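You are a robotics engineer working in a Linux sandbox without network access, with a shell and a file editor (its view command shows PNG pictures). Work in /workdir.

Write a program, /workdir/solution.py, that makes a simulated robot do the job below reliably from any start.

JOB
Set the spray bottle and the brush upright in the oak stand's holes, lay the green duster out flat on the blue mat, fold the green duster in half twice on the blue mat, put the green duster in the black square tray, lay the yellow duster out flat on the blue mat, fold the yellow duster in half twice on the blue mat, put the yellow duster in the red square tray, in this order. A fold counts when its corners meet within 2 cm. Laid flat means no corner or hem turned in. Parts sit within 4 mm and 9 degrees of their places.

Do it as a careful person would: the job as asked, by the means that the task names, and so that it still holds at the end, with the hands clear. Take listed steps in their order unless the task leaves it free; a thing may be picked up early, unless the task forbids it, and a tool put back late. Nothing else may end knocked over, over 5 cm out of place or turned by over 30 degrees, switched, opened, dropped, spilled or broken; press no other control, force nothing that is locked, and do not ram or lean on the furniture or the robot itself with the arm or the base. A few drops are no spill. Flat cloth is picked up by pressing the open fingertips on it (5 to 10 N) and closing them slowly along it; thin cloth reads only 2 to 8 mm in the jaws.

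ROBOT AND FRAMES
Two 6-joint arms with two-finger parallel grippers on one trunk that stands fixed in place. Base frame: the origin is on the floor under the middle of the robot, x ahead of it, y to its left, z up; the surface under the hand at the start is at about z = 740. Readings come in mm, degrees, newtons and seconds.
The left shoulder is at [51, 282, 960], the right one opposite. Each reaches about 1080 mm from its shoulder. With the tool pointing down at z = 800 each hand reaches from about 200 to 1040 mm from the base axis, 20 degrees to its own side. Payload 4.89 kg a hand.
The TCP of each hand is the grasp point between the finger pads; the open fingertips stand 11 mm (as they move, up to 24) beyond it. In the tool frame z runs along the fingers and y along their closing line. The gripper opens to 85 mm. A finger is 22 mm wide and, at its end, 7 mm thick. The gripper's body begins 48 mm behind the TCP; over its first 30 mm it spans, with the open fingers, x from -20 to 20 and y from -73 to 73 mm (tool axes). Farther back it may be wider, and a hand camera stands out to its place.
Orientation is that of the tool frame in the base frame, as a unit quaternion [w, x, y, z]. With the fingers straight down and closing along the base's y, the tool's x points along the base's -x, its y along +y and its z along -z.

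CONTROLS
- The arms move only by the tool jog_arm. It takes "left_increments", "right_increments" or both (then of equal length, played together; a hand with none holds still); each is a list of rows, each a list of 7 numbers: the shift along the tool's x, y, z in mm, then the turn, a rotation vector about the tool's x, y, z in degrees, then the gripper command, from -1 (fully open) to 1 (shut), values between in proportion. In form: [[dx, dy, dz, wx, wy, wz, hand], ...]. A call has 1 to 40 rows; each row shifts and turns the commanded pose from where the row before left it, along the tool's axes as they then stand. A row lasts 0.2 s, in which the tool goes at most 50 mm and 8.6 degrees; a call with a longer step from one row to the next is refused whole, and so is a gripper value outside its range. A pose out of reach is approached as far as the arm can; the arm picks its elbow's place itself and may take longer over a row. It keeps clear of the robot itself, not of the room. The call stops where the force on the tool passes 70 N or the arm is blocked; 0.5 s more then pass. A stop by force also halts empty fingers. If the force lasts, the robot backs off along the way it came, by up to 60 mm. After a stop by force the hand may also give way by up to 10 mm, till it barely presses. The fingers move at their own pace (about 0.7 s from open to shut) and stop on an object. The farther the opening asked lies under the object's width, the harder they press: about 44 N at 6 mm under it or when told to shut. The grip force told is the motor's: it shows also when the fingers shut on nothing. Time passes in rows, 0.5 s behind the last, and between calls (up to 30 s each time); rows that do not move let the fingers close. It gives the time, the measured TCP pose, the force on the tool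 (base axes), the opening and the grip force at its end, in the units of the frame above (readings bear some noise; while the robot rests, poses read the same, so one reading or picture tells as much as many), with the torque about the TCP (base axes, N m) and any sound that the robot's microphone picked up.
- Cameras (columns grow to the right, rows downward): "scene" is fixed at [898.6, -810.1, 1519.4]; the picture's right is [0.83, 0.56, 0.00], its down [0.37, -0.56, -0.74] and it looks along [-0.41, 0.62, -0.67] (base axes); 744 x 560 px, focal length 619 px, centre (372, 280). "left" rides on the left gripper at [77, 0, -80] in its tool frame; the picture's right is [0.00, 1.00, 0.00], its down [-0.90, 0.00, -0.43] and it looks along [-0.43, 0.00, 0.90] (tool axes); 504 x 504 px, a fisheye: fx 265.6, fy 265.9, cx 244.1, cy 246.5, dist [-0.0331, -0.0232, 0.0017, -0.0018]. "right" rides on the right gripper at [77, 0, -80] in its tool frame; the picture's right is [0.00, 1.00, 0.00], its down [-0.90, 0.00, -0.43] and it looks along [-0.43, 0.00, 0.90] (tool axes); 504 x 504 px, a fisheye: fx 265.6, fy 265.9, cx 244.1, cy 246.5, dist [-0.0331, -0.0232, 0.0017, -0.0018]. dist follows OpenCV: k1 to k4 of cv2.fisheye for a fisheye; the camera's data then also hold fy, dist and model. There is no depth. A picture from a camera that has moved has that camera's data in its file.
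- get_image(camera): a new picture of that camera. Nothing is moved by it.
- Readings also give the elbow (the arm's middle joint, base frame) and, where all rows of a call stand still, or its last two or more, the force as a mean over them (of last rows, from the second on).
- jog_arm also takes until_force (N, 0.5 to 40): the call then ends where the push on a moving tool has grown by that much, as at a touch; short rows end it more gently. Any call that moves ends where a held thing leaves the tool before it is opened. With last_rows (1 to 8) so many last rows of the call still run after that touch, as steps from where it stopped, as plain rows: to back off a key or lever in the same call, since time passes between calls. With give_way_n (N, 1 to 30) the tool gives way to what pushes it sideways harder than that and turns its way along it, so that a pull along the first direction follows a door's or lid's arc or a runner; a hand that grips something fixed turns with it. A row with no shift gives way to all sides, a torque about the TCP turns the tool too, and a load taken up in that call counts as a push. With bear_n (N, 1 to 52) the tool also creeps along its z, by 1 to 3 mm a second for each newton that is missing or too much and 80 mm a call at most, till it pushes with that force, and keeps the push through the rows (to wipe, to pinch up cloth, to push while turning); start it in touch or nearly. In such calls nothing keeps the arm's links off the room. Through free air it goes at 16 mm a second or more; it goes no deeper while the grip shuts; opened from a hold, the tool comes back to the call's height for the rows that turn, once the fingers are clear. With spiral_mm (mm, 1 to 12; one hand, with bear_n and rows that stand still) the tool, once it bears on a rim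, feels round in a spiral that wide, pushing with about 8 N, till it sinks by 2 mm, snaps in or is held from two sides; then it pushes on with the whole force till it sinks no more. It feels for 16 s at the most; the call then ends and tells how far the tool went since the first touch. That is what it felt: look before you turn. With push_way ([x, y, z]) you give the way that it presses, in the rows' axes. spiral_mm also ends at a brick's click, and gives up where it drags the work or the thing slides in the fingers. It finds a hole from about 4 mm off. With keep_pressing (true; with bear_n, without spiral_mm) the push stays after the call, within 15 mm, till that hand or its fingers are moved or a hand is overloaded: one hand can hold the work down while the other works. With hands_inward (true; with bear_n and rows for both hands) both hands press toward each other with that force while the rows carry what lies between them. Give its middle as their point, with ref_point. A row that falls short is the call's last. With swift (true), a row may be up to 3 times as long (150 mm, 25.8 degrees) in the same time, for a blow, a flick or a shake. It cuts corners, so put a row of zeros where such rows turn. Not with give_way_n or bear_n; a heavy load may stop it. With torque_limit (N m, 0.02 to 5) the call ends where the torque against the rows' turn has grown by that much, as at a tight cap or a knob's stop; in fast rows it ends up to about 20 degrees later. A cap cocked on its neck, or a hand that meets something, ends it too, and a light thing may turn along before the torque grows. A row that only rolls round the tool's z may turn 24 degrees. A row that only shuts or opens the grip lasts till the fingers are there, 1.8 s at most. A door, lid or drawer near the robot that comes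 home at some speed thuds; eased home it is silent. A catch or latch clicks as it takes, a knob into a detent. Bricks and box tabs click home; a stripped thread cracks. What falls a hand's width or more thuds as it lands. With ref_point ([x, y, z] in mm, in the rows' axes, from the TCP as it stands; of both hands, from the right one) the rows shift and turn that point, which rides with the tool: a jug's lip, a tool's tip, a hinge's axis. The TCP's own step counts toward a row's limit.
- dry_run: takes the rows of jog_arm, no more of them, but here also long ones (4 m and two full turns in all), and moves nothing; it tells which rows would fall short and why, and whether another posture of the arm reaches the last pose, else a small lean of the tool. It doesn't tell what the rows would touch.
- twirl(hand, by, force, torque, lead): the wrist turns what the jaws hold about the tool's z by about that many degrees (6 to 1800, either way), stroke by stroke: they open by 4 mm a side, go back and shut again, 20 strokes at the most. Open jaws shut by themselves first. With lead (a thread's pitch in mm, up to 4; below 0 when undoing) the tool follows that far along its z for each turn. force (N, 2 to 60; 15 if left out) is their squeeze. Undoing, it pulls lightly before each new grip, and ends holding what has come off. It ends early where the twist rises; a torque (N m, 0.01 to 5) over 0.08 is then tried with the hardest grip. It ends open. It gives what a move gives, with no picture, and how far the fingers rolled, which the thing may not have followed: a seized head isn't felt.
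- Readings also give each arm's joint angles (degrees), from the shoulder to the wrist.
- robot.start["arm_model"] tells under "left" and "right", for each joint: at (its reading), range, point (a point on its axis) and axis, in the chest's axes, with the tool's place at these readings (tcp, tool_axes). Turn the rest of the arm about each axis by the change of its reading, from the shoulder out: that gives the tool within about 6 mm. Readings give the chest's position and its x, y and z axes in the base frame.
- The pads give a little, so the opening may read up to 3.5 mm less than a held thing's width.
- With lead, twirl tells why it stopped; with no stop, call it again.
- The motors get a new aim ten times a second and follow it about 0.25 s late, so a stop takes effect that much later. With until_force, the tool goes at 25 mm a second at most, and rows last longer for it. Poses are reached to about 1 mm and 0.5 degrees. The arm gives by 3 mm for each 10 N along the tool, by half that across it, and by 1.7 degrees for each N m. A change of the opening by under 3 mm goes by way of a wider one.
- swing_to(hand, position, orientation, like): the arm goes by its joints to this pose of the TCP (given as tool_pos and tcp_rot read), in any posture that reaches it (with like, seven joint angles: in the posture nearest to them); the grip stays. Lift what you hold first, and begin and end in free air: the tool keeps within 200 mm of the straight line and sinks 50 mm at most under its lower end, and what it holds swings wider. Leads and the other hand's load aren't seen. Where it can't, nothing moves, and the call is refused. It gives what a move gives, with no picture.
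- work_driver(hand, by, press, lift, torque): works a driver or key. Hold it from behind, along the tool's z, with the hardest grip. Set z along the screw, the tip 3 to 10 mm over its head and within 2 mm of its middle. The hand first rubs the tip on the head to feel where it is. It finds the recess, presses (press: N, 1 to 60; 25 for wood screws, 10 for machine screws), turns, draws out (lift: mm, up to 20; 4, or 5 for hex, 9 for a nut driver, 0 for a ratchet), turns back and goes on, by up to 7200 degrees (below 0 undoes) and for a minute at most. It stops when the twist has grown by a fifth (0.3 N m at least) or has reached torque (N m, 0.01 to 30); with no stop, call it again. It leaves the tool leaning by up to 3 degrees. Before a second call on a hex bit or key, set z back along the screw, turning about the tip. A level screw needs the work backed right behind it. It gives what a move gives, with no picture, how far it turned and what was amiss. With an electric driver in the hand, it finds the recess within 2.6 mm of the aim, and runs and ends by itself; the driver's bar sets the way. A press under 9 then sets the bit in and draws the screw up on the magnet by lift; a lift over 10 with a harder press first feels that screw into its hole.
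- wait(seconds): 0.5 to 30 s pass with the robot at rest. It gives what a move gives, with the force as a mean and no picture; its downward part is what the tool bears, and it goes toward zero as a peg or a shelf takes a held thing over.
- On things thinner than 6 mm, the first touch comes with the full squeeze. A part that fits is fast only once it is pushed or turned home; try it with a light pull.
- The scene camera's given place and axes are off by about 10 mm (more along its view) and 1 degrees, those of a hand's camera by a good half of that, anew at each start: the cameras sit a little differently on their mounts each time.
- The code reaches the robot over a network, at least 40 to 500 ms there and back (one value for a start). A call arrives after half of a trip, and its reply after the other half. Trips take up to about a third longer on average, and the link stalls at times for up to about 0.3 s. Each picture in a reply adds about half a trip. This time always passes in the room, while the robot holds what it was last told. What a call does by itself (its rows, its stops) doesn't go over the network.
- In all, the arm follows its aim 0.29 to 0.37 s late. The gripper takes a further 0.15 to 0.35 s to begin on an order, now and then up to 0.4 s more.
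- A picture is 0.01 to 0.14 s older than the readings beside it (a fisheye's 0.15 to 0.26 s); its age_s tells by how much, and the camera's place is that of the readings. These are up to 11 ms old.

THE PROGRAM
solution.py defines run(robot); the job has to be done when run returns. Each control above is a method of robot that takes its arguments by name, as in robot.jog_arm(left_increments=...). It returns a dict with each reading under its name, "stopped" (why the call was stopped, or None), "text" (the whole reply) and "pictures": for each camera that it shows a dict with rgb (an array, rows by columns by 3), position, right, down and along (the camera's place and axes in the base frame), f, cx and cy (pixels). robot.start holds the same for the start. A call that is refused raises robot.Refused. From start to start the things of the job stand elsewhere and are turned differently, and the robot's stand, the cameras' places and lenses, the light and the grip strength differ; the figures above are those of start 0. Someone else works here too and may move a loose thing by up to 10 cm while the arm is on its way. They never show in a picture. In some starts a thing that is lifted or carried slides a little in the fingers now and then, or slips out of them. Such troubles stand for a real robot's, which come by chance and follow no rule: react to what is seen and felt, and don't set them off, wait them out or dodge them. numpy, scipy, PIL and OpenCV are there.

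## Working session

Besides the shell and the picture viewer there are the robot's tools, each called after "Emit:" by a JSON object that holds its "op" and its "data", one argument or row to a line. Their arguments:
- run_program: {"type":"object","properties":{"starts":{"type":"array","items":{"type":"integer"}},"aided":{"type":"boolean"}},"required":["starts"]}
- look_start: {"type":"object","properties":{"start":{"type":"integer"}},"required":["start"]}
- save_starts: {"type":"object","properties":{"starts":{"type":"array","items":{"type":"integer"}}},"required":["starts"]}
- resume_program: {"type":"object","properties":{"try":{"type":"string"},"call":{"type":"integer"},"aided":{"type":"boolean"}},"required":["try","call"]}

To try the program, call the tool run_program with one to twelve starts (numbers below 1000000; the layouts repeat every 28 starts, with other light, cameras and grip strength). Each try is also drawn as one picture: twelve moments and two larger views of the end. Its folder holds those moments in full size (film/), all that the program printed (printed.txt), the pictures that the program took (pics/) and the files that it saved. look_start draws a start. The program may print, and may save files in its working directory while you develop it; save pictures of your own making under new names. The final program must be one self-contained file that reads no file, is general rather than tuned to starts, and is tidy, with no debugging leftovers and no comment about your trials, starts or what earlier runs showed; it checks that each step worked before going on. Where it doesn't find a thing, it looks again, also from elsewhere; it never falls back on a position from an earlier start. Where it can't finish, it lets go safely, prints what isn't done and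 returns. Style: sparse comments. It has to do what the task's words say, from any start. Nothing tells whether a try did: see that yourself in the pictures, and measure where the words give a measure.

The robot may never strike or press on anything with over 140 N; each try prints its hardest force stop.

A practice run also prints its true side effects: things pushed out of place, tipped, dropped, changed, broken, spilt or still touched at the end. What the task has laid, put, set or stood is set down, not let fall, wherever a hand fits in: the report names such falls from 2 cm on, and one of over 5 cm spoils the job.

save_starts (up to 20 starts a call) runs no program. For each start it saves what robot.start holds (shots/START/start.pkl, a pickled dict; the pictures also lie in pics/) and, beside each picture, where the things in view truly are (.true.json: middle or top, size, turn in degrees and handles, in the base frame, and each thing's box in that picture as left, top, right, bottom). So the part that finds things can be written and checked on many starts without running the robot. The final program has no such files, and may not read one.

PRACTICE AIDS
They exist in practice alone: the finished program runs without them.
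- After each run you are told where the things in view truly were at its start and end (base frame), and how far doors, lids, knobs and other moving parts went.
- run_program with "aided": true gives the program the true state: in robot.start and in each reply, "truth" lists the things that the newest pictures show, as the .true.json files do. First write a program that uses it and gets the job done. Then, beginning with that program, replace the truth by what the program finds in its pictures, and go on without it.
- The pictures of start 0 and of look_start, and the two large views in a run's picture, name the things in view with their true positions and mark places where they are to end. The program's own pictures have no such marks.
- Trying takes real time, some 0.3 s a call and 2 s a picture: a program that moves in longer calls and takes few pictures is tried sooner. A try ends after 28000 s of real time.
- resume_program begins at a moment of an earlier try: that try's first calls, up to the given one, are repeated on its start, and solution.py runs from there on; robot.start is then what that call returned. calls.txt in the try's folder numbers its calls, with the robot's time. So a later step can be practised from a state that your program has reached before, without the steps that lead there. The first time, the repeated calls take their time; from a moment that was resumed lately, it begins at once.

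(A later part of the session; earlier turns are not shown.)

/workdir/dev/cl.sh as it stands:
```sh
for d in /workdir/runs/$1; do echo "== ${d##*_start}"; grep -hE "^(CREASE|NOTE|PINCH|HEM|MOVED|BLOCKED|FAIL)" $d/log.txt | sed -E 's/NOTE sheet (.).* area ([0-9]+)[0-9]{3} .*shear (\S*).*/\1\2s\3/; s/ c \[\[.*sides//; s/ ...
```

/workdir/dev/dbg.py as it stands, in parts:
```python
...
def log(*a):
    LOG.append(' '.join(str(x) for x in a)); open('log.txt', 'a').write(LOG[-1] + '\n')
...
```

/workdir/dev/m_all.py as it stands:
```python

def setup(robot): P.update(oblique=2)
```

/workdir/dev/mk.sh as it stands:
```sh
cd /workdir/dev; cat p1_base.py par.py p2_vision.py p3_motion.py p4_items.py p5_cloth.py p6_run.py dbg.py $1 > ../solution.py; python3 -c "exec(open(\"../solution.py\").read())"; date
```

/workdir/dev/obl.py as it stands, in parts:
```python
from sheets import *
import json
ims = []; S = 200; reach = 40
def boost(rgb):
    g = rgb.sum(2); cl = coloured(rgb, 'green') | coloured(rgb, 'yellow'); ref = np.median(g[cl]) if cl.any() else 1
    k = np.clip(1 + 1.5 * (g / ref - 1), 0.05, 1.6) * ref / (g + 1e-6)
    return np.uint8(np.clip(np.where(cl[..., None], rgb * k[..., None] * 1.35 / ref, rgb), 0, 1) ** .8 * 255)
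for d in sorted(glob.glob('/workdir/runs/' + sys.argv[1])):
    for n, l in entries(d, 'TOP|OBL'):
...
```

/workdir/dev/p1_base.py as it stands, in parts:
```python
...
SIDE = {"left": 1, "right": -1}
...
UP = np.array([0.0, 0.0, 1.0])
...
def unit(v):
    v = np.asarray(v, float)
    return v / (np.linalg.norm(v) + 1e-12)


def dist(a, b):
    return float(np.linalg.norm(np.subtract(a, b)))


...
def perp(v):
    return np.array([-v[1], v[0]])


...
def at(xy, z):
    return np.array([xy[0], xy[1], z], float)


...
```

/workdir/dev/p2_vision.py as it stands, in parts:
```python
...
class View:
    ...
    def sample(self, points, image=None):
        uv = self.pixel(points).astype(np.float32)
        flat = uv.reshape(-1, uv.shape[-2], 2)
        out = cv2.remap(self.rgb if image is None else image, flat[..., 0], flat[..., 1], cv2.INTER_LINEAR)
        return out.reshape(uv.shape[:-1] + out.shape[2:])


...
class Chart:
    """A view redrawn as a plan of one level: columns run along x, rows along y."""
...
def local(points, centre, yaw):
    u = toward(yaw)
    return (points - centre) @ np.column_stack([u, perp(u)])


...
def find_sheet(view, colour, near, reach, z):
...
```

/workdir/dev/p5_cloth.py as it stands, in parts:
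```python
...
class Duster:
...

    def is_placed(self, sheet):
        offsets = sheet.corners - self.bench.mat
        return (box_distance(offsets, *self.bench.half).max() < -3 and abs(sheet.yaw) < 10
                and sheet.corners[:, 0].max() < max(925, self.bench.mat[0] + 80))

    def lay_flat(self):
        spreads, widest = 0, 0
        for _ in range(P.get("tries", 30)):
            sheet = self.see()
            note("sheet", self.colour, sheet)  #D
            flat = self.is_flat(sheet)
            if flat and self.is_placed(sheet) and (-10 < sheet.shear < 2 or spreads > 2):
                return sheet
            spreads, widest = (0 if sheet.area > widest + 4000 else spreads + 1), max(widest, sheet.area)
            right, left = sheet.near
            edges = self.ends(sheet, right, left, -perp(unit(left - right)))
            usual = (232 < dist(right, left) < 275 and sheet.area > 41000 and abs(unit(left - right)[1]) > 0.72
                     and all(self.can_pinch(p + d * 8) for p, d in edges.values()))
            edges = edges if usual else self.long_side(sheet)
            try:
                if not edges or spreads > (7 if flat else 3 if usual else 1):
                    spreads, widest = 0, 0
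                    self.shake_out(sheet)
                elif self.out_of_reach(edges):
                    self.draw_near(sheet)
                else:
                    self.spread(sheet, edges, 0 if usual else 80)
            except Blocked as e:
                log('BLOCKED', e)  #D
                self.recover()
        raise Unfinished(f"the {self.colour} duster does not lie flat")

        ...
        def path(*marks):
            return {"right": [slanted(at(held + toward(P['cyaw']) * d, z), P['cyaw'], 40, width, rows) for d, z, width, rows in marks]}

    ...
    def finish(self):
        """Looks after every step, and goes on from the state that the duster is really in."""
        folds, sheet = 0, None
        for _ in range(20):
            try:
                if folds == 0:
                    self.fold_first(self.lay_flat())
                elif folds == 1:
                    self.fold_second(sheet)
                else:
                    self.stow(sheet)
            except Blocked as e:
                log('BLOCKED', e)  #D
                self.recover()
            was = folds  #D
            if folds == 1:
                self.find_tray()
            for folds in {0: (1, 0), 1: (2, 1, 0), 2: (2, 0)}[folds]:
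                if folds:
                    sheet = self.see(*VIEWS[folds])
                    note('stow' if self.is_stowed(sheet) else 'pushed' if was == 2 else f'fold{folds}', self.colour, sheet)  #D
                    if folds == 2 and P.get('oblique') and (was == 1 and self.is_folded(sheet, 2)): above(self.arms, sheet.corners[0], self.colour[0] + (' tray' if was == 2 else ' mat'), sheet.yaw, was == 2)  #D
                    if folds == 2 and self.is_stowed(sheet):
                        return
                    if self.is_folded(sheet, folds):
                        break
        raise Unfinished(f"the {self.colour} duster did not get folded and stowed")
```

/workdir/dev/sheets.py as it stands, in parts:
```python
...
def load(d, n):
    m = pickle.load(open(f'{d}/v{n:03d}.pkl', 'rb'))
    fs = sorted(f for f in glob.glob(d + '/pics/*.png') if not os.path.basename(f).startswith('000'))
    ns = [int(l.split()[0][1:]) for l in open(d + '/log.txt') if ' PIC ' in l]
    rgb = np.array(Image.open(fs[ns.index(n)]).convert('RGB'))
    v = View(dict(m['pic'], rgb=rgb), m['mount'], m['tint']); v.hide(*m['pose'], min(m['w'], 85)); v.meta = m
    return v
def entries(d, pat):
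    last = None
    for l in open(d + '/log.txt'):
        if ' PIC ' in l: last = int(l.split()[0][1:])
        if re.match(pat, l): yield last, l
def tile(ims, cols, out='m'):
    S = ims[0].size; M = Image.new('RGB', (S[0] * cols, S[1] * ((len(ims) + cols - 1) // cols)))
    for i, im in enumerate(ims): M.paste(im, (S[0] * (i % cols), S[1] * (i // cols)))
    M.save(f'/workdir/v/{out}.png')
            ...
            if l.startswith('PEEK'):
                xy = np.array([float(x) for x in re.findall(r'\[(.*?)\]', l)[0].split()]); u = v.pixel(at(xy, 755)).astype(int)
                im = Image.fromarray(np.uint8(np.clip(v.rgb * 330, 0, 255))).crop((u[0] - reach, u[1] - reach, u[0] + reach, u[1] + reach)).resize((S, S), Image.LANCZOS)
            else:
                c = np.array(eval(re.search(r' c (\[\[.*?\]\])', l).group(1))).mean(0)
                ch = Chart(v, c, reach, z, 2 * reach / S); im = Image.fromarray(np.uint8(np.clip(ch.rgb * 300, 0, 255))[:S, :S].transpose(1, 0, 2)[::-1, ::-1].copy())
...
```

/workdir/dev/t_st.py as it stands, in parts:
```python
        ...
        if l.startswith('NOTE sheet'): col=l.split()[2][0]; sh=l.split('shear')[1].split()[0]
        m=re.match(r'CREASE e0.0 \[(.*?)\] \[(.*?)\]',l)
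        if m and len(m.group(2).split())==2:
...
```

```bash
cd /workdir/dev; cat > o3.py <<'E'
from sheets import *
import json
exec(open('obl.py').read().split('for d in')[0].split('import json')[1])
K=int(sys.argv[2]) if len(sys.argv)>2 else 12; S=160; ims=[]
for d in sorted(glob.glob('/workdir/runs/' + sys.argv[1]),key=lambda d:int(d.split('start')[1])):
    if not os.path.exists(d+'/log.txt'): continue
    row=[]; c1=None; keep={}
    def add(im,t):
        im=Image.fromarray(im); D=ImageDraw.Draw(im)
        for i in range(0,S,25): D.line((i,S-4,i,S),fill='black'); D.line((0,i,4,i),fill='black')
        D.text((6,2),d.split('start')[1]+' '+t,fill=(255,0,255)); keep[col+t]=im
    top=lambda v,c,z,r=32: boost(Chart(v,c,r,z,2*r/S).rgb[:S,:S]).transpose(1,0,2)[::-1,::-1].copy()
    for n,l in entries(d,'NOTE sheet|NOTE stow|SHOT out2|TOP|OBL'):
        if l.startswith('NOTE'):
            c1=np.array(eval(re.search(r' c (\[\[.*?\]\])', l).group(1))); col=l.split()[2][0]
            if 'stow' in l: add(top(load(d,n),c1.mean(0),758,100),'all')
            continue
        v=load(d,n)
        if l.startswith('SHOT'):
            h=v.meta['hand']; add(top(v,c1[3 if h=='left' else 0]+[10,-8*SIDE[h]],748),'f1 '+h); continue
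        c=np.array(json.loads(l[l.index('[['):]))[0]
        if l[0]=='T': add(top(v,c+([10,10] if 'mat' in l else [10,-8]),756),l[4:l.index('[[')])
        elif 'tray' in l:
            o=at(c,755); z=unit(o-v.pos); x=unit(np.cross(z,UP)); y=np.cross(z,x); m=np.linspace(-32,32,S)
            add(boost(v.sample(o+m[None,:,None]*x+m[:,None,None]*y)),'')
    row=list(keep.values())
    ims+=row+[Image.new('RGB',(S,S))]*(-len(row)%K)
tile(ims,K)
E
python3 o3.py '046*'; sh cl.sh '046*'
```

```text
== 18
g49s-3|p[5.5,5.9]|g65s-3|p[3.4,3.7]|e0.0t0 [-10 -4] [5.5 -1.5]|fold1 [122 264 120 267] A330 |p[6.8]|e0.0t0 [-6] [5.3]|e3.2t0 [-5] [-1.5]|fold2 [127 136 132 132] A174 |pushed [127 135 130 124] A170 |p[11.8] stow [138 136 131 129] A184 
y45s-9|p[5.1]|y62s-1|p[4.4,2.8]|y65s-5|p[4.5,4.7]|e0.0t0 [1 -4] [9.5 8.5]|e9.0t0 [0 -3] [0.5 0.5]|fold1 [123 268 123 261] A328 |p[7.2]|e0.0t0 [-5] [4.6]|e2.7t0 [-5] [2]|fold2 [127 136 132 128] A175 |pushed [130 137 130 119] A172 |p[10.8] stow [143 133 128 131] A185 
== 25
g48s-2|p[4.1,4.3]|g65s-2|p[5.8,4.9]|e0.0t0 [-8 -3] [3.5 -1.5]|fold1 [120 264 118 268] A330 |p[8.5]|e0.0t0 [-4] [1.5]|fold2 [127 139 131 131] A175 |pushed [125 138 128 124] A171 |p[11.3] stow [138 134 137 125] A183 
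y45s-10|MOVED|y45s-9|p[5.9,5.9]|y56s9|p[6.1,2.6]|y64s7|p[6.4,7.8]|y65s-6|p[6.0,2.6]|e0.0t0 [-4 -4] [2.5 -0.6]|fold1 [125 266 125 258] A328 |p[7.3]|e0.0t0 [-5] [4.6]|e2.8t0 [-4] [2.7]|fold2 [123 135 130 128] A172 |pushed [127 136 128 116] A165 |p[12.9] stow [136 132 127 128] A178 
== 28
g48s-2|MOVED|g49s-3|p[5.4,7.6]|g64s-2|p[2.9,3.0]|e0.0t0 [-4 0] [11.9 -0.8]|e5.6t3 [-3 0] [1 -1.1]|fold1 [121 267 121 253] A325 |p[6.4]|e0.0t0 [0] [0.7]|fold2 [122 135 126 133] A169 |pushed [124 135 123 120] A165 |p[11.2] stow [134 128 126 132] A183 
y45s-9|MOVED|y45s-9|p[5.3,7.1]|y64s-8|p[3.8,3.4]|e0.0t0 [-3 1] [3.1 2.6]|e2.9t0 [-3 2] [0.4 3.7]|fold1 [124 267 123 258] A327 |p[7.7]|e0.0t0 [-5] [4.2]|e2.5t0 [-3] [-1.8]|fold2 [126 134 131 128] A170 |pushed [121 132 127 119] A163 |p[13.5] stow [133 129 127 127] A174 
== 33
g49s-2|MOVED|g49s-3|p[4.4,5.1]|g65s-2|p[2.6,3.3]|e0.0t0 [-6 2] [8.4 1]|e4.7t0 [-6 3] [3.8 -2.8]|fold1 [113 271 126 255] A333 |p[6.6]|e0.0t0 [-2] [-8.1]|fold2 [116 134 125 134] A168 |pushed [111 134 116 118] A156 |p[12.1] stow [137 126 120 133] A181 
y45s-8|MOVED|y46s-9|p[3.5,4.0]|y54s7|p[4.2,4.8]|y66s4|p[4.7,2.8]|y65s-4|p[3.3,2.3]|e0.0t0 [-3 -5] [1.8 -2.4]|fold1 [126 268 129 260] A332 |p[7.5]|e0.0t0 [-3] [-2.3]|fold2 [126 138 128 130] A173 |pushed [120 137 127 119] A165 |p[13.0] stow [138 130 133 123] A178 
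== 41
g49s-2|p[4.5,4.4]|g65s-2|p[3.4,3.3]|e0.0t0 [-10 -2] [2.5 -2.5]|fold1 [121 264 127 258] A329 |p[6.9]|e0.0t0 [0] [-3.5]|fold2 [126 139 129 133] A173 |pushed [123 137 127 123] A167 |p[14.5] stow [141 135 132 126] A188 
y46s-13|p[4.5]|y62s-1|p[3.1,3.6]|y65s-1|p[5.1,4.5]|e0.0t0 [-1 -2] [0.5 -1.5]|fold1 [124 269 128 257] A328 |p[7.8]|e0.0t0 [-3] [0.6]|fold2 [124 138 131 130] A175 |pushed [124 138 131 123] A171 |p[13.1] stow [135 131 136 123] A178 
== 45
g49s-2|MOVED|g49s-3|p[7.1,6.6]|g65s0|p[2.0,6.6]|e0.0t0 [-3 6] [5.7 -2.8]|fold1 [120 269 130 255] A335 |p[7.0]|e0.0t0 [-2] [-3.4]|fold2 [127 135 122 130] A171 |pushed [120 134 115 118] A157 |p[13.0] stow [135 125 126 124] A179 
y46s-9|p[4.4]|y62s-6|p[7.0,3.5]|y64s-1|p[3.9,5.6]|e0.0t0 [-1 -2] [-0.5 -1.5]|fold1 [121 269 124 258] A331 |p[8.2]|e0.0t0 [-3] [1.6]|fold2 [125 140 132 128] A175 |pushed [127 138 132 121] A171 |p[12.8] stow [138 131 129 127] A180 
```

View /workdir/v/m.png

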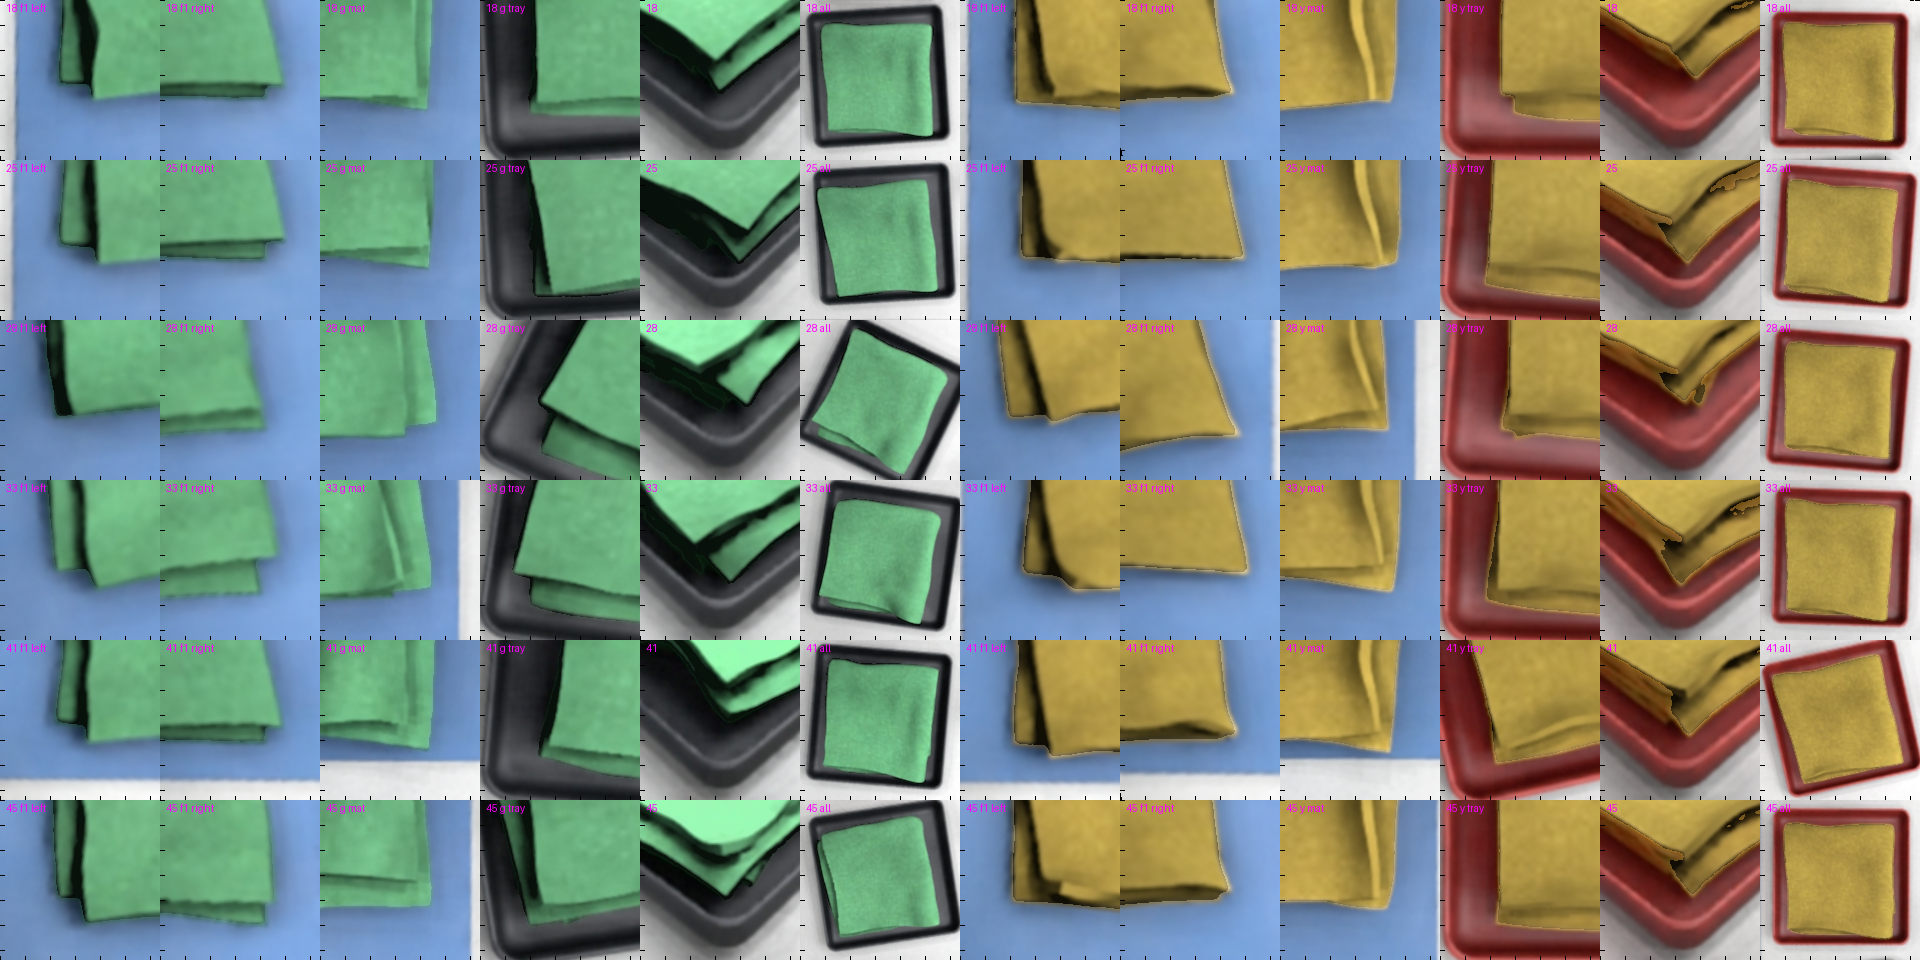

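```bash
cd /workdir/dev; cat > st.py <<'E'
from sheets import *
import json
exec(open('obl.py').read().split('for d in')[0].split('import json')[1])
S=300; ims=[]
for a in sys.argv[1:]:
    r,s,col=a.split(':'); d=f'/workdir/runs/{r}_start{s}'; keep={}
    for n,l in entries(d,'NOTE (sheet|fold1|fold2|pushed|stow) '+col):
        v=load(d,n); k=l.split()[1]; c=np.array(eval(re.search(r' c (\[\[.*?\]\])', l).group(1))).mean(0)
        k='first' if not keep else k
        R=160 if k in('first','sheet','fold1') else 90
        ch=Chart(v,c,R,748 if R>100 else 757,2*R/S).rgb[:S,:S]; g=ch.max(2); m=np.median(g[S//2-30:S//2+30,S//2-30:S//2+30])
        im=np.uint8(np.clip(128+(g/m-1)*420,0,255))
        im=Image.fromarray(im.T[::-1,::-1].copy()).convert('RGB'); ImageDraw.Draw(im).text((4,2),a+' '+k,fill=(255,0,255)); keep[k]=im
    ims+=list(keep.values())
tile(ims,6)
E
python3 st.py 046:28:g 046:33:g 046:45:g 046:25:g
```

```text
(no output)
```

View /workdir/v/m.png

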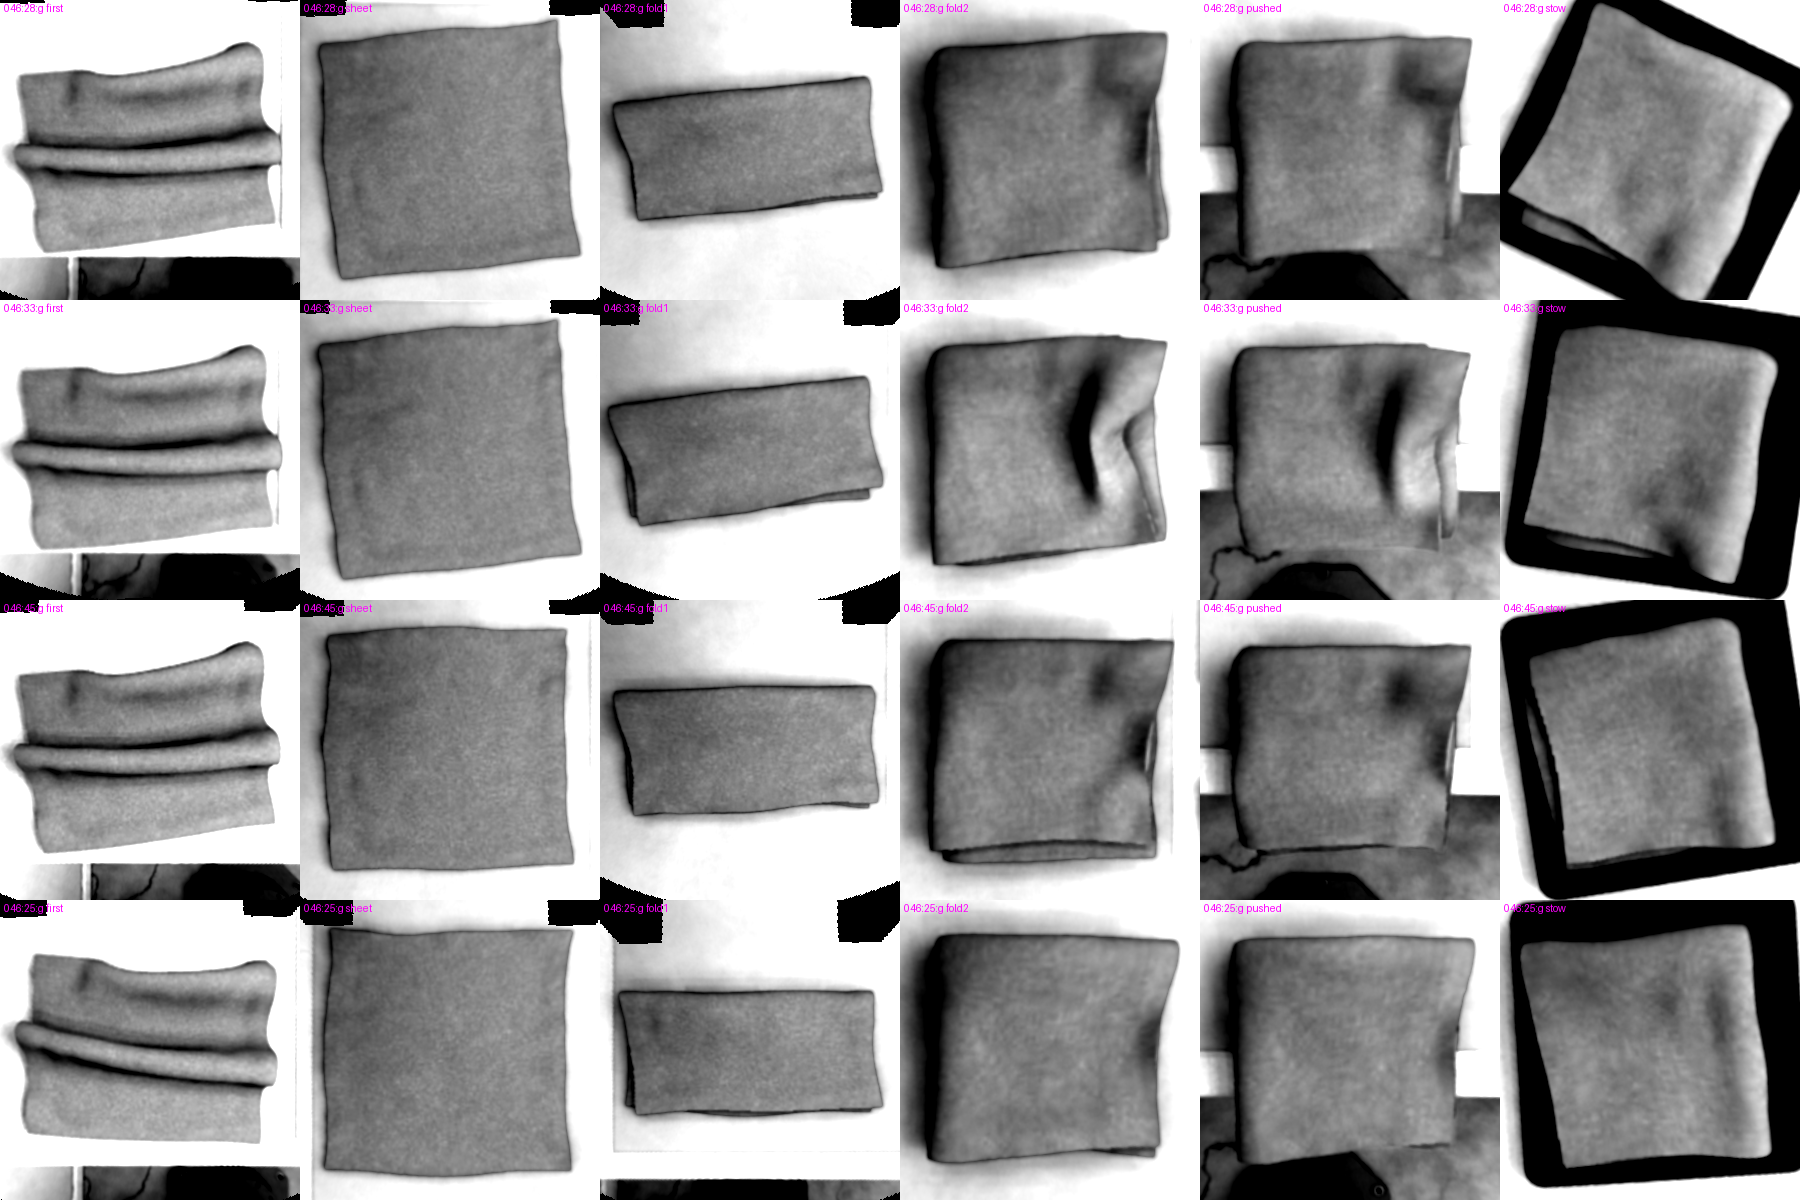

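```bash
cd /workdir/dev; cat > t_sl2.py <<'E'
from sheets import *
rows=[]
for d in sorted(glob.glob('/workdir/runs/0[34]*')):
    if int(d.split('/')[-1][:3])<36 or not os.path.exists(d+'/log.txt'): continue
    last=None; k=0; n=None
    for l in open(d+'/log.txt'):
        if ' PIC ' in l: n=int(l.split()[0][1:])
        if l.startswith('NOTE sheet'): last=(n,l); k+=1
        if l.startswith('NOTE stow'): k=0
        if l.startswith('CREASE e0.0') and last:
            m=re.findall(r'\[(.*?)\]',l); miss=[float(x) for x in m[1].split()]
            if len(miss)==2 and np.isfinite(miss).all() and ' green ' in last[1]:
                c=np.array(eval(re.search(r' c (\[\[.*?\]\])', last[1]).group(1)))
                s=find_sheet(load(d,last[0]),'green',c.mean(0),200,745)
                f=local(s.rim,s.middle,s.yaw); bows=[]
                for i in range(4):
                    a,b=s.corners[i],s.corners[(i+1)%4]; u=unit(b-a); t=(s.rim-a)@u; o=-(s.rim-a)@perp(u); sel=(abs(o)<25)&(t>10)&(t<dist(a,b)-10)
                    bows.append(o[sel].mean())
                rows.append((miss[0]-miss[1],d.split('/')[-1].replace('_start',':'),k,miss,s.sides.round(0),int(s.area/100),round(s.yaw),round(s.shear),np.round(bows)))
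            last=None
for r in sorted(rows,key=lambda r:r[0]): print(f'{r[0]:.0f}',*r[1:])
E
python3 t_sl2.py | sed -E 's/\.([] ])/\1/g; s/  +/ /g'
```

```text
-3 038:39 2 [8.0, 11.4] [257 261 259 262] 664 0 -1 [-5 -3 1 3]
-1 039:35 2 [-1.5, -0.5] [256 259 259 261] 661 0 -3 [-5 -2 1 3]
-0 036:44 2 [8.4, 8.9] [257 260 258 262] 663 -1 -2 [-5 -3 1 3]
-0 038:35 2 [0.5, 0.6] [256 258 258 261] 660 -1 -2 [-5 -2 1 3]
0 044:43 2 [-0.5, -0.7] [256 259 258 261] 661 -2 -3 [-5 -2 2 4]
1 038:43 2 [0.5, -0.4] [257 258 258 261] 663 -1 -2 [-5 -2 1 3]
1 039:40 4 [-0.5, -1.5] [256 261 258 259] 666 -1 -3 [-5 -2 2 3]
1 037:39 2 [-0.5, -1.6] [257 260 259 263] 666 0 -3 [-5 -3 1 3]
1 036:41 2 [-1.1, -2.4] [255 258 258 260] 658 -1 -1 [-5 -2 1 3]
1 039:43 2 [-0.1, -1.5] [256 258 258 261] 663 -2 -3 [-5 -2 1 3]
2 036:38 4 [0.6, -1.3] [256 260 258 259] 662 -1 -1 [-5 -2 2 4]
2 042:43 2 [1.5, -0.4] [257 258 258 261] 662 -1 -2 [-5 -3 1 3]
2 036:40 4 [-0.5, -2.6] [257 259 258 261] 663 0 -3 [-6 -3 2 3]
2 037:44 2 [0.9, -1.5] [257 259 257 261] 662 -1 -2 [-5 -2 1 3]
3 040:43 2 [0.4, -2.4] [256 258 257 262] 661 -1 -3 [-5 -2 1 4]
3 038:31 2 [1.4, -1.5] [256 257 257 261] 658 0 -1 [-5 -2 2 3]
4 037:38 4 [1.1, -2.5] [255 261 258 261] 663 -1 -2 [-6 -2 1 4]
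4 036:42 2 [2.4, -1.4] [256 258 257 262] 662 -1 -3 [-5 -2 2 3]
4 036:43 2 [2.5, -1.4] [256 258 256 261] 658 -1 -2 [-5 -2 1 4]
4 040:35 2 [2.5, -1.5] [256 258 259 262] 660 0 -2 [-5 -3 1 3]
5 038:33 3 [5.5, 0.9] [250 253 249 255] 649 6 -4 [-2 2 5 2]
5 041:43 2 [3.3, -1.3] [257 259 258 261] 663 -1 -2 [-5 -3 1 4]
5 044:28 8 [1.3, -3.3] [257 257 256 261] 659 -1 0 [ 2 1 -4 -1]
5 043:43 2 [1.5, -3.4] [257 259 259 261] 664 -1 -1 [-4 -3 1 3]
5 036:39 2 [4.5, -0.5] [258 259 259 262] 667 0 -2 [-5 -3 2 3]
5 041:42 2 [2.5, -2.5] [256 258 257 262] 660 0 -2 [-5 -2 2 3]
5 046:25 2 [3.5, -1.5] [257 256 257 262] 658 0 -2 [-5 -3 2 3]
5 046:41 2 [2.5, -2.5] [255 255 257 260] 656 0 -2 [-5 -2 2 4]
5 040:45 4 [0.5, -4.8] [256 258 257 260] 665 -1 -1 [-4 -2 3 5]
5 039:33 4 [5.5, 0.1] [250 253 247 255] 644 5 -1 [-1 0 5 2]
7 043:28 3 [6.6, -0.2] [249 255 250 255] 646 5 -3 [-3 2 4 2]
7 037:42 2 [3.3, -3.7] [255 256 255 261] 658 -1 -1 [-4 -2 2 3]
7 046:18 2 [5.5, -1.5] [255 257 255 259] 655 0 -4 [-5 -2 2 3]
7 046:33 3 [8.4, 1.0] [249 254 249 256] 651 6 -1 [-2 2 4 2]
8 040:28 4 [12.5, 4.9] [250 250 254 254] 650 3 -1 [-2 1 6 1]
8 037:40 3 [7.8, -0.7] [250 253 250 256] 644 7 -3 [-4 1 4 2]
8 046:45 3 [5.7, -2.8] [250 253 250 256] 650 2 0 [-3 4 4 2]
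9 036:45 4 [5.8, -2.9] [252 256 248 257] 651 5 -2 [-4 2 4 2]
9 040:33 4 [9.0, 0.1] [250 255 252 256] 655 5 -3 [-3 2 5 2]
9 040:40 4 [7.5, -1.5] [256 260 258 261] 664 0 -2 [-6 -2 2 3]
9 043:45 4 [10.3, 1.1] [250 256 253 256] 657 1 -5 [-3 1 6 2]
9 039:45 3 [12.8, 3.4] [251 254 250 256] 652 3 -1 [-3 4 4 2]
10 038:45 3 [8.8, -0.8] [251 252 248 255] 647 2 0 [-2 4 4 1]
10 040:39 2 [7.3, -2.4] [255 258 257 261] 658 -1 -2 [-5 -3 1 3]
10 039:28 3 [15.4, 5.5] [249 253 250 256] 649 7 -1 [-2 2 4 2]
10 038:28 3 [9.4, -0.6] [250 249 250 256] 647 6 0 [-1 2 4 2]
10 040:42 2 [6.2, -3.9] [255 256 256 261] 657 -2 -2 [-5 -2 2 3]
10 043:33 3 [10.1, -0.1] [251 253 250 255] 650 6 -4 [-3 1 5 2]
10 037:45 3 [11.9, 1.6] [251 256 251 256] 651 5 -3 [-4 2 4 2]
10 041:33 3 [10.5, 0.2] [252 255 250 256] 652 6 -5 [-3 2 4 2]
10 044:28 4 [11.7, 1.2] [250 254 247 255] 642 5 -2 [-2 1 4 2]
11 039:28 4 [11.2, 0.1] [251 253 248 257] 649 6 -2 [-3 2 4 2]
12 042:28 3 [12.7, 1.0] [251 250 249 255] 646 6 -1 [-1 2 4 1]
12 042:33 3 [14.0, 2.3] [250 253 250 256] 650 6 -2 [-2 1 4 2]
12 041:28 3 [12.0, -0.5] [250 251 248 256] 647 7 -1 [-1 2 3 2]
13 038:40 3 [13.7, 1.1] [253 256 251 255] 650 6 -3 [-3 1 4 1]
13 046:28 3 [11.9, -0.8] [251 253 250 255] 648 6 -3 [-2 1 4 1]
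13 042:45 3 [13.6, 0.5] [254 257 251 256] 657 4 -2 [-3 2 4 1]
```

```bash
cd /workdir/dev; sed -e "s/' green '/' yellow '/; s/'green'/'yellow'/; s/<36/<39/" t_sl2.py > t_sl3.py; python3 t_sl3.py | sed -E 's/\.([] ])/\1/g; s/  +/ /g'; sh cl.sh '040_start4[05]' | grep ^g | cut -c1-200; sh cl.sh '036_start40' | grep ^g | cut -c1-200
```

```text
-4 039:40 3 [5.5, 9.3] [253 252 255 257] 651 0 -4 [-4 -4 4 7]
-4 040:39 3 [6.8, 10.5] [253 251 256 257] 654 2 -6 [-4 -4 5 6]
-3 042:33 5 [-0.5, 2.3] [255 256 257 259] 656 0 -4 [-5 -4 4 4]
-2 044:43 5 [-1.1, 1.1] [257 252 257 258] 651 -3 -5 [-4 -6 4 5]
-2 042:28 6 [3.5, 5.4] [255 249 252 258] 655 1 -4 [-3 -2 7 4]
-2 043:33 8 [-1.5, 0.4] [257 258 255 259] 663 1 -8 [-6 -2 5 4]
-1 041:43 3 [3.0, 4.4] [250 251 252 256] 649 6 -4 [-3 -3 5 7]
-1 039:43 6 [3.4, 4.6] [249 256 255 259] 655 -1 -4 [-5 -1 5 4]
-1 043:45 5 [7.6, 8.5] [250 255 255 258] 651 4 -5 [-4 -3 4 5]
-0 041:42 5 [-0.5, 0.0] [256 256 256 258] 653 0 -8 [-6 -4 4 4]
-0 043:33 14 [-0.5, -0.2] [253 256 256 258] 658 0 -7 [-5 -2 4 5]
0 040:45 3 [-1.5, -1.5] [253 251 255 257] 652 0 -4 [-4 -4 4 7]
0 042:43 9 [-0.5, -0.5] [260 257 262 256] 662 0 -2 [ 3 2 -3 -5]
0 046:28 3 [3.1, 2.6] [248 249 252 256] 645 8 -7 [-4 -3 6 7]
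1 039:33 5 [3.5, 2.8] [254 252 256 259] 654 -1 -3 [-4 -3 4 4]
1 039:28 5 [-0.5, -1.5] [255 253 255 260] 656 0 -5 [-4 -3 4 4]
1 046:18 3 [9.5, 8.5] [253 250 255 257] 652 0 -4 [-4 -4 5 6]
1 046:45 3 [-0.5, -1.5] [252 248 256 257] 648 0 -1 [-4 -4 5 6]
1 042:43 5 [-0.5, -1.7] [257 258 258 259] 661 0 -5 [-5 -4 5 4]
2 046:41 3 [0.5, -1.5] [253 254 255 257] 656 -1 -1 [-4 -3 4 7]
2 040:35 3 [2.5, 0.4] [252 250 254 257] 648 0 -4 [-5 -4 5 7]
3 039:35 3 [3.0, 0.4] [252 252 256 257] 650 -2 -5 [-5 -4 5 6]
3 039:45 3 [0.1, -2.5] [251 252 255 257] 649 -3 -4 [-6 -3 4 6]
3 040:33 5 [0.4, -2.4] [256 254 256 259] 657 0 -5 [-4 -4 5 4]
3 041:43 10 [-0.4, -3.5] [256 260 256 258] 661 0 2 [-6 2 4 -1]
3 046:25 5 [2.5, -0.6] [256 256 256 257] 656 0 -6 [-4 -4 4 4]
4 041:28 5 [1.3, -2.2] [255 253 255 258] 657 -1 -5 [-4 -2 4 4]
4 040:43 5 [2.4, -1.4] [256 256 253 260] 659 -4 -5 [-5 -2 4 5]
4 046:33 5 [1.8, -2.4] [256 253 255 259] 659 -3 -4 [-4 -3 4 5]
4 040:42 5 [3.5, -0.9] [254 255 254 258] 655 0 -5 [-5 -1 4 4]
5 043:43 5 [3.3, -1.4] [255 255 257 259] 659 -2 -5 [-4 -4 4 5]
5 042:45 3 [5.3, 0.6] [253 252 256 256] 650 -2 -5 [-5 -4 5 6]
5 040:40 3 [5.5, 0.5] [252 249 254 256] 649 -2 -5 [-4 -3 5 7]
5 044:28 6 [4.5, -0.9] [251 254 253 258] 652 1 -8 [-5 -3 6 5]
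6 041:33 5 [2.7, -3.2] [256 254 256 260] 659 -2 -5 [-4 -4 5 4]
6 040:28 6 [3.6, -2.7] [257 256 256 258] 659 1 1 [-5 2 5 -2]
6 044:28 5 [-2.0, -8.5] [255 255 256 258] 652 0 -6 [-5 -5 5 4]
7 043:28 5 [4.5, -2.6] [257 256 255 259] 657 1 -6 [-5 -3 3 4]
g48s-3|MOVED|g49s-3|p[5.1,4.9]|g65s-4|p[4.6,3.9]|g66s-2|p[6.0,3.2]|e0.0t0 [-13 -6] [7.5 -1.5]|e3.0t1 [-9 -6] [-0.5 -5.5]|e1.0t1 [-8 -7] [4.5 -6.6]|e0.5t4 [-8 -6] [1.5 -3.5]|fold1 [121 267 127 260] A33
g49s-3|MOVED|g49s-3|p[7.7,4.2]|g63s9|p[6.2,4.4]|g66s-1|p[2.6,5.4]|e0.0t0 [-2 -1] [0.5 -4.8]|e-2.2t0 [0 -1] [5.4 -5.3]|e-2.2t2 [-1 -2] [3.4 -2.4]|fold1 [119 269 130 258] A334 |p[6.3]|e0.0t0 [-4] [-5.4]
g49s-3|MOVED|g49s-3|p[5.1,4.5]|g65s-5|p[4.8,3.8]|g66s-3|p[6.1,3.5]|e0.0 [-7 -7] [-0.5 -2.6]|fold1 [128 267 127 261] A332 |p[6.0]|e0.0 [-4] [5]|e3.0 [-3] [2]|fold2 [125 136 129 135] A177 |pushed [120 1
```

```bash
cd /workdir/dev; python3 - <<'E'
s=open('p5_cloth.py').read()
s=s.replace('''    def is_placed(self, sheet):''','''    def is_taut(self, sheet):
        return sheet.sides[::2].mean() > 252.8 and abs(sheet.yaw) < 4 and -10 < sheet.shear < 2

    def is_placed(self, sheet):''')
s=s.replace("(-10 < sheet.shear < 2 or spreads > 2)","(self.is_taut(sheet) or spreads > 2)")
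s=s.replace("sheet.yaw, was == 2)","sheet.yaw, 1)")
open('p5_cloth.py','w').write(s)
s=open('o3.py').read()
s=s.replace("        elif 'tray' in l:\n            o=at(c,755)","        else:\n            o=at(c+(0 if 'tray' in l else 6),755 if 'tray' in l else 752)").replace("*y)),'')","*y)),'o'+l[6])").replace("            if 'stow' in l: add(top(load(d,n),c1.mean(0),758,100),'all')\n","")
open('o3.py','w').write(s)
E
echo "
def setup(robot): P.update(oblique=1)" > m_all.py; sh mk.sh m_all.py
```

```text
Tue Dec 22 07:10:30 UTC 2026
```

Emit:
{"op": "run_program", "data": {
  "starts": [56,61,68,73,57,59]
}}

```text
start 56: the program ran to its end; ended at 630 s after 325 calls; force stops 0; side effects: none; picture: runs/047_start56/film.png
truly, at the start (base frame, mm): oak stand middle [600.0, -470.0, 756.0], turned 178.0 degrees; spray bottle middle [474.0, -480.0, 790.0], turned -56.0 degrees; dusting brush middle [416.0, -438.0, 780.0], turned -108.0 degrees; green duster middle [512.0, 360.0, 751.0]; blue mat top [635.0, 45.0, 742.0], turned -90.0 degrees; duster tray black top [513.0, -275.0, 744.0], turned -26.0 degrees; yellow duster middle [791.0, 385.0, 753.0]; duster tray red top [757.0, -238.0, 744.0], turned -95.0 degrees; square tray middle [513.0, -275.0, 750.0], turned -26.0 degrees; square tray middle [757.0, -238.0, 750.0], turned -95.0 degrees
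truly, at the end (base frame, mm): oak stand middle [600.0, -470.0, 756.0], turned 178.0 degrees; spray bottle middle [626.0, -470.0, 798.0], turned -53.0 degrees; dusting brush middle [573.0, -468.0, 788.0], turned -111.0 degrees; green duster middle [514.0, -267.0, 756.0]; blue mat top [635.0, 45.0, 742.0], turned -90.0 degrees; duster tray black top [513.0, -275.0, 744.0], turned -26.0 degrees; yellow duster middle [757.0, -235.0, 756.0]; duster tray red top [757.0, -238.0, 744.0], turned -95.0 degrees; square tray middle [513.0, -275.0, 750.0], turned -26.0 degrees

start 61: the program ran to its end; ended at 696 s after 337 calls; force stops 0; side effects: none; picture: runs/047_start61/film.png
truly, at the start (base frame, mm): oak stand middle [559.0, -497.0, 756.0], turned 85.0 degrees; spray bottle middle [799.0, -458.0, 790.0], turned 27.0 degrees; dusting brush middle [659.0, -470.0, 780.0], turned -172.0 degrees; green duster middle [558.0, 307.0, 751.0]; blue mat top [685.0, -5.0, 742.0], turned -90.0 degrees; duster tray black top [565.0, -316.0, 744.0], turned -98.0 degrees; yellow duster middle [822.0, 361.0, 753.0]; duster tray red top [780.0, -290.0, 744.0], turned -92.0 degrees; square tray middle [565.0, -316.0, 750.0], turned -98.0 degrees; square tray middle [780.0, -290.0, 750.0], turned -92.0 degrees
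truly, at the end (base frame, mm): oak stand middle [559.0, -497.0, 756.0], turned 85.0 degrees; spray bottle middle [556.0, -520.0, 798.0], turned 18.0 degrees; dusting brush middle [562.0, -468.0, 788.0], turned 107.0 degrees; green duster middle [566.0, -311.0, 756.0]; blue mat top [685.0, -5.0, 742.0], turned -90.0 degrees; duster tray black top [565.0, -316.0, 744.0], turned -98.0 degrees; yellow duster middle [782.0, -288.0, 757.0]; duster tray red top [780.0, -290.0, 744.0], turned -92.0 degrees; square tray middle [565.0, -316.0, 750.0], turned -98.0 degrees

start 68: the program ran to its end; ended at 727 s after 333 calls; force stops 0; side effects: none; picture: runs/047_start68/film.png
truly, at the start (base frame, mm): oak stand middle [897.0, -408.0, 756.0], turned 159.0 degrees; spray bottle middle [737.0, -453.0, 790.0], turned -26.0 degrees; dusting brush middle [661.0, -470.0, 780.0], turned 59.0 degrees; green duster middle [615.0, 381.0, 751.0]; blue mat top [735.0, 45.0, 742.0], turned -90.0 degrees; duster tray black top [616.0, -261.0, 744.0], turned -87.0 degrees; yellow duster middle [874.0, 402.0, 753.0]; duster tray red top [870.0, -240.0, 744.0], turned -78.0 degrees
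truly, at the end (base frame, mm): oak stand middle [898.0, -408.0, 756.0], turned 159.0 degrees; spray bottle middle [919.0, -417.0, 798.0], turned -23.0 degrees; dusting brush middle [871.0, -400.0, 788.0], turned 56.0 degrees; green duster middle [616.0, -259.0, 756.0]; blue mat top [735.0, 45.0, 742.0], turned -90.0 degrees; duster tray black top [616.0, -261.0, 744.0], turned -87.0 degrees; yellow duster middle [873.0, -235.0, 757.0]; duster tray red top [869.0, -240.0, 744.0], turned -78.0 degrees; square tray middle [616.0, -261.0, 750.0], turned -87.0 degrees

start 73: the program ran to its end; ended at 736 s after 339 calls; force stops 0; side effects: none; picture: runs/047_start73/film.png
truly, at the start (base frame, mm): oak stand middle [716.0, -435.0, 756.0], turned 93.0 degrees; spray bottle middle [530.0, -473.0, 790.0], turned -49.0 degrees; dusting brush middle [637.0, -410.0, 780.0], turned 148.0 degrees; green duster middle [569.0, 412.0, 751.0]; blue mat top [685.0, 45.0, 742.0], turned -90.0 degrees; duster tray black top [573.0, -245.0, 744.0], turned -81.0 degrees; yellow duster middle [836.0, 399.0, 753.0]; duster tray red top [780.0, -235.0, 744.0], turned -90.0 degrees; square tray middle [573.0, -245.0, 750.0], turned -81.0 degrees; square tray middle [780.0, -235.0, 750.0], turned -90.0 degrees
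truly, at the end (base frame, mm): oak stand middle [720.0, -438.0, 756.0], turned 93.0 degrees; spray bottle middle [720.0, -463.0, 798.0], turned -49.0 degrees; dusting brush middle [719.0, -412.0, 788.0], turned 71.0 degrees; green duster middle [570.0, -242.0, 756.0]; blue mat top [685.0, 45.0, 742.0], turned -90.0 degrees; duster tray black top [573.0, -245.0, 744.0], turned -81.0 degrees; yellow duster middle [780.0, -233.0, 758.0]; duster tray red top [780.0, -235.0, 744.0], turned -90.0 degrees; square tray middle [573.0, -245.0, 750.0], turned -81.0 degrees

start 57: the program ran to its end; ended at 705 s after 361 calls; force stops 0; side effects: none; picture: runs/047_start57/film.png
truly, at the start (base frame, mm): oak stand middle [843.0, -395.0, 756.0], turned -157.0 degrees; spray bottle middle [712.0, -357.0, 790.0], turned 68.0 degrees; dusting brush middle [867.0, -310.0, 780.0], turned -89.0 degrees; green duster middle [713.0, 480.0, 751.0]; blue mat top [835.0, 95.0, 742.0], turned -90.0 degrees; duster tray black top [724.0, -200.0, 744.0], turned -100.0 degrees; yellow duster middle [1002.0, 448.0, 753.0]; duster tray red top [944.0, -188.0, 744.0], turned -87.0 degrees; square tray middle [724.0, -200.0, 750.0], turned -100.0 degrees; square tray middle [944.0, -188.0, 750.0], turned -87.0 degrees
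truly, at the end (base frame, mm): oak stand middle [843.0, -395.0, 756.0], turned -157.0 degrees; spray bottle middle [866.0, -385.0, 798.0], turned 15.0 degrees; dusting brush middle [817.0, -404.0, 788.0], turned -125.0 degrees; green duster middle [727.0, -195.0, 756.0]; blue mat top [835.0, 95.0, 742.0], turned -90.0 degrees; duster tray black top [724.0, -200.0, 744.0], turned -100.0 degrees; yellow duster middle [943.0, -187.0, 757.0]; duster tray red top [943.0, -188.0, 744.0], turned -87.0 degrees

start 59: the program ran to its end; ended at 649 s after 323 calls; force stops 0; side effects: none; picture: runs/047_start59/film.png
truly, at the start (base frame, mm): oak stand middle [765.0, -453.0, 756.0], turned 174.0 degrees; spray bottle middle [628.0, -413.0, 790.0], turned 136.0 degrees; dusting brush middle [762.0, -379.0, 780.0], turned -47.0 degrees; green duster middle [672.0, 395.0, 751.0]; blue mat top [785.0, 45.0, 742.0], turned -90.0 degrees; duster tray black top [679.0, -232.0, 744.0], turned -89.0 degrees; yellow duster middle [955.0, 356.0, 753.0]; duster tray red top [915.0, -266.0, 744.0], turned -104.0 degrees; square tray middle [679.0, -232.0, 750.0], turned -89.0 degrees
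truly, at the end (base frame, mm): oak stand middle [765.0, -453.0, 756.0], turned 174.0 degrees; spray bottle middle [789.0, -454.0, 798.0], turned 112.0 degrees; dusting brush middle [737.0, -451.0, 788.0], turned -23.0 degrees; green duster middle [680.0, -228.0, 757.0]; blue mat top [785.0, 45.0, 742.0], turned -90.0 degrees; duster tray black top [679.0, -232.0, 744.0], turned -89.0 degrees; yellow duster middle [916.0, -263.0, 757.0]; duster tray red top [915.0, -266.0, 744.0], turned -104.0 degrees
```

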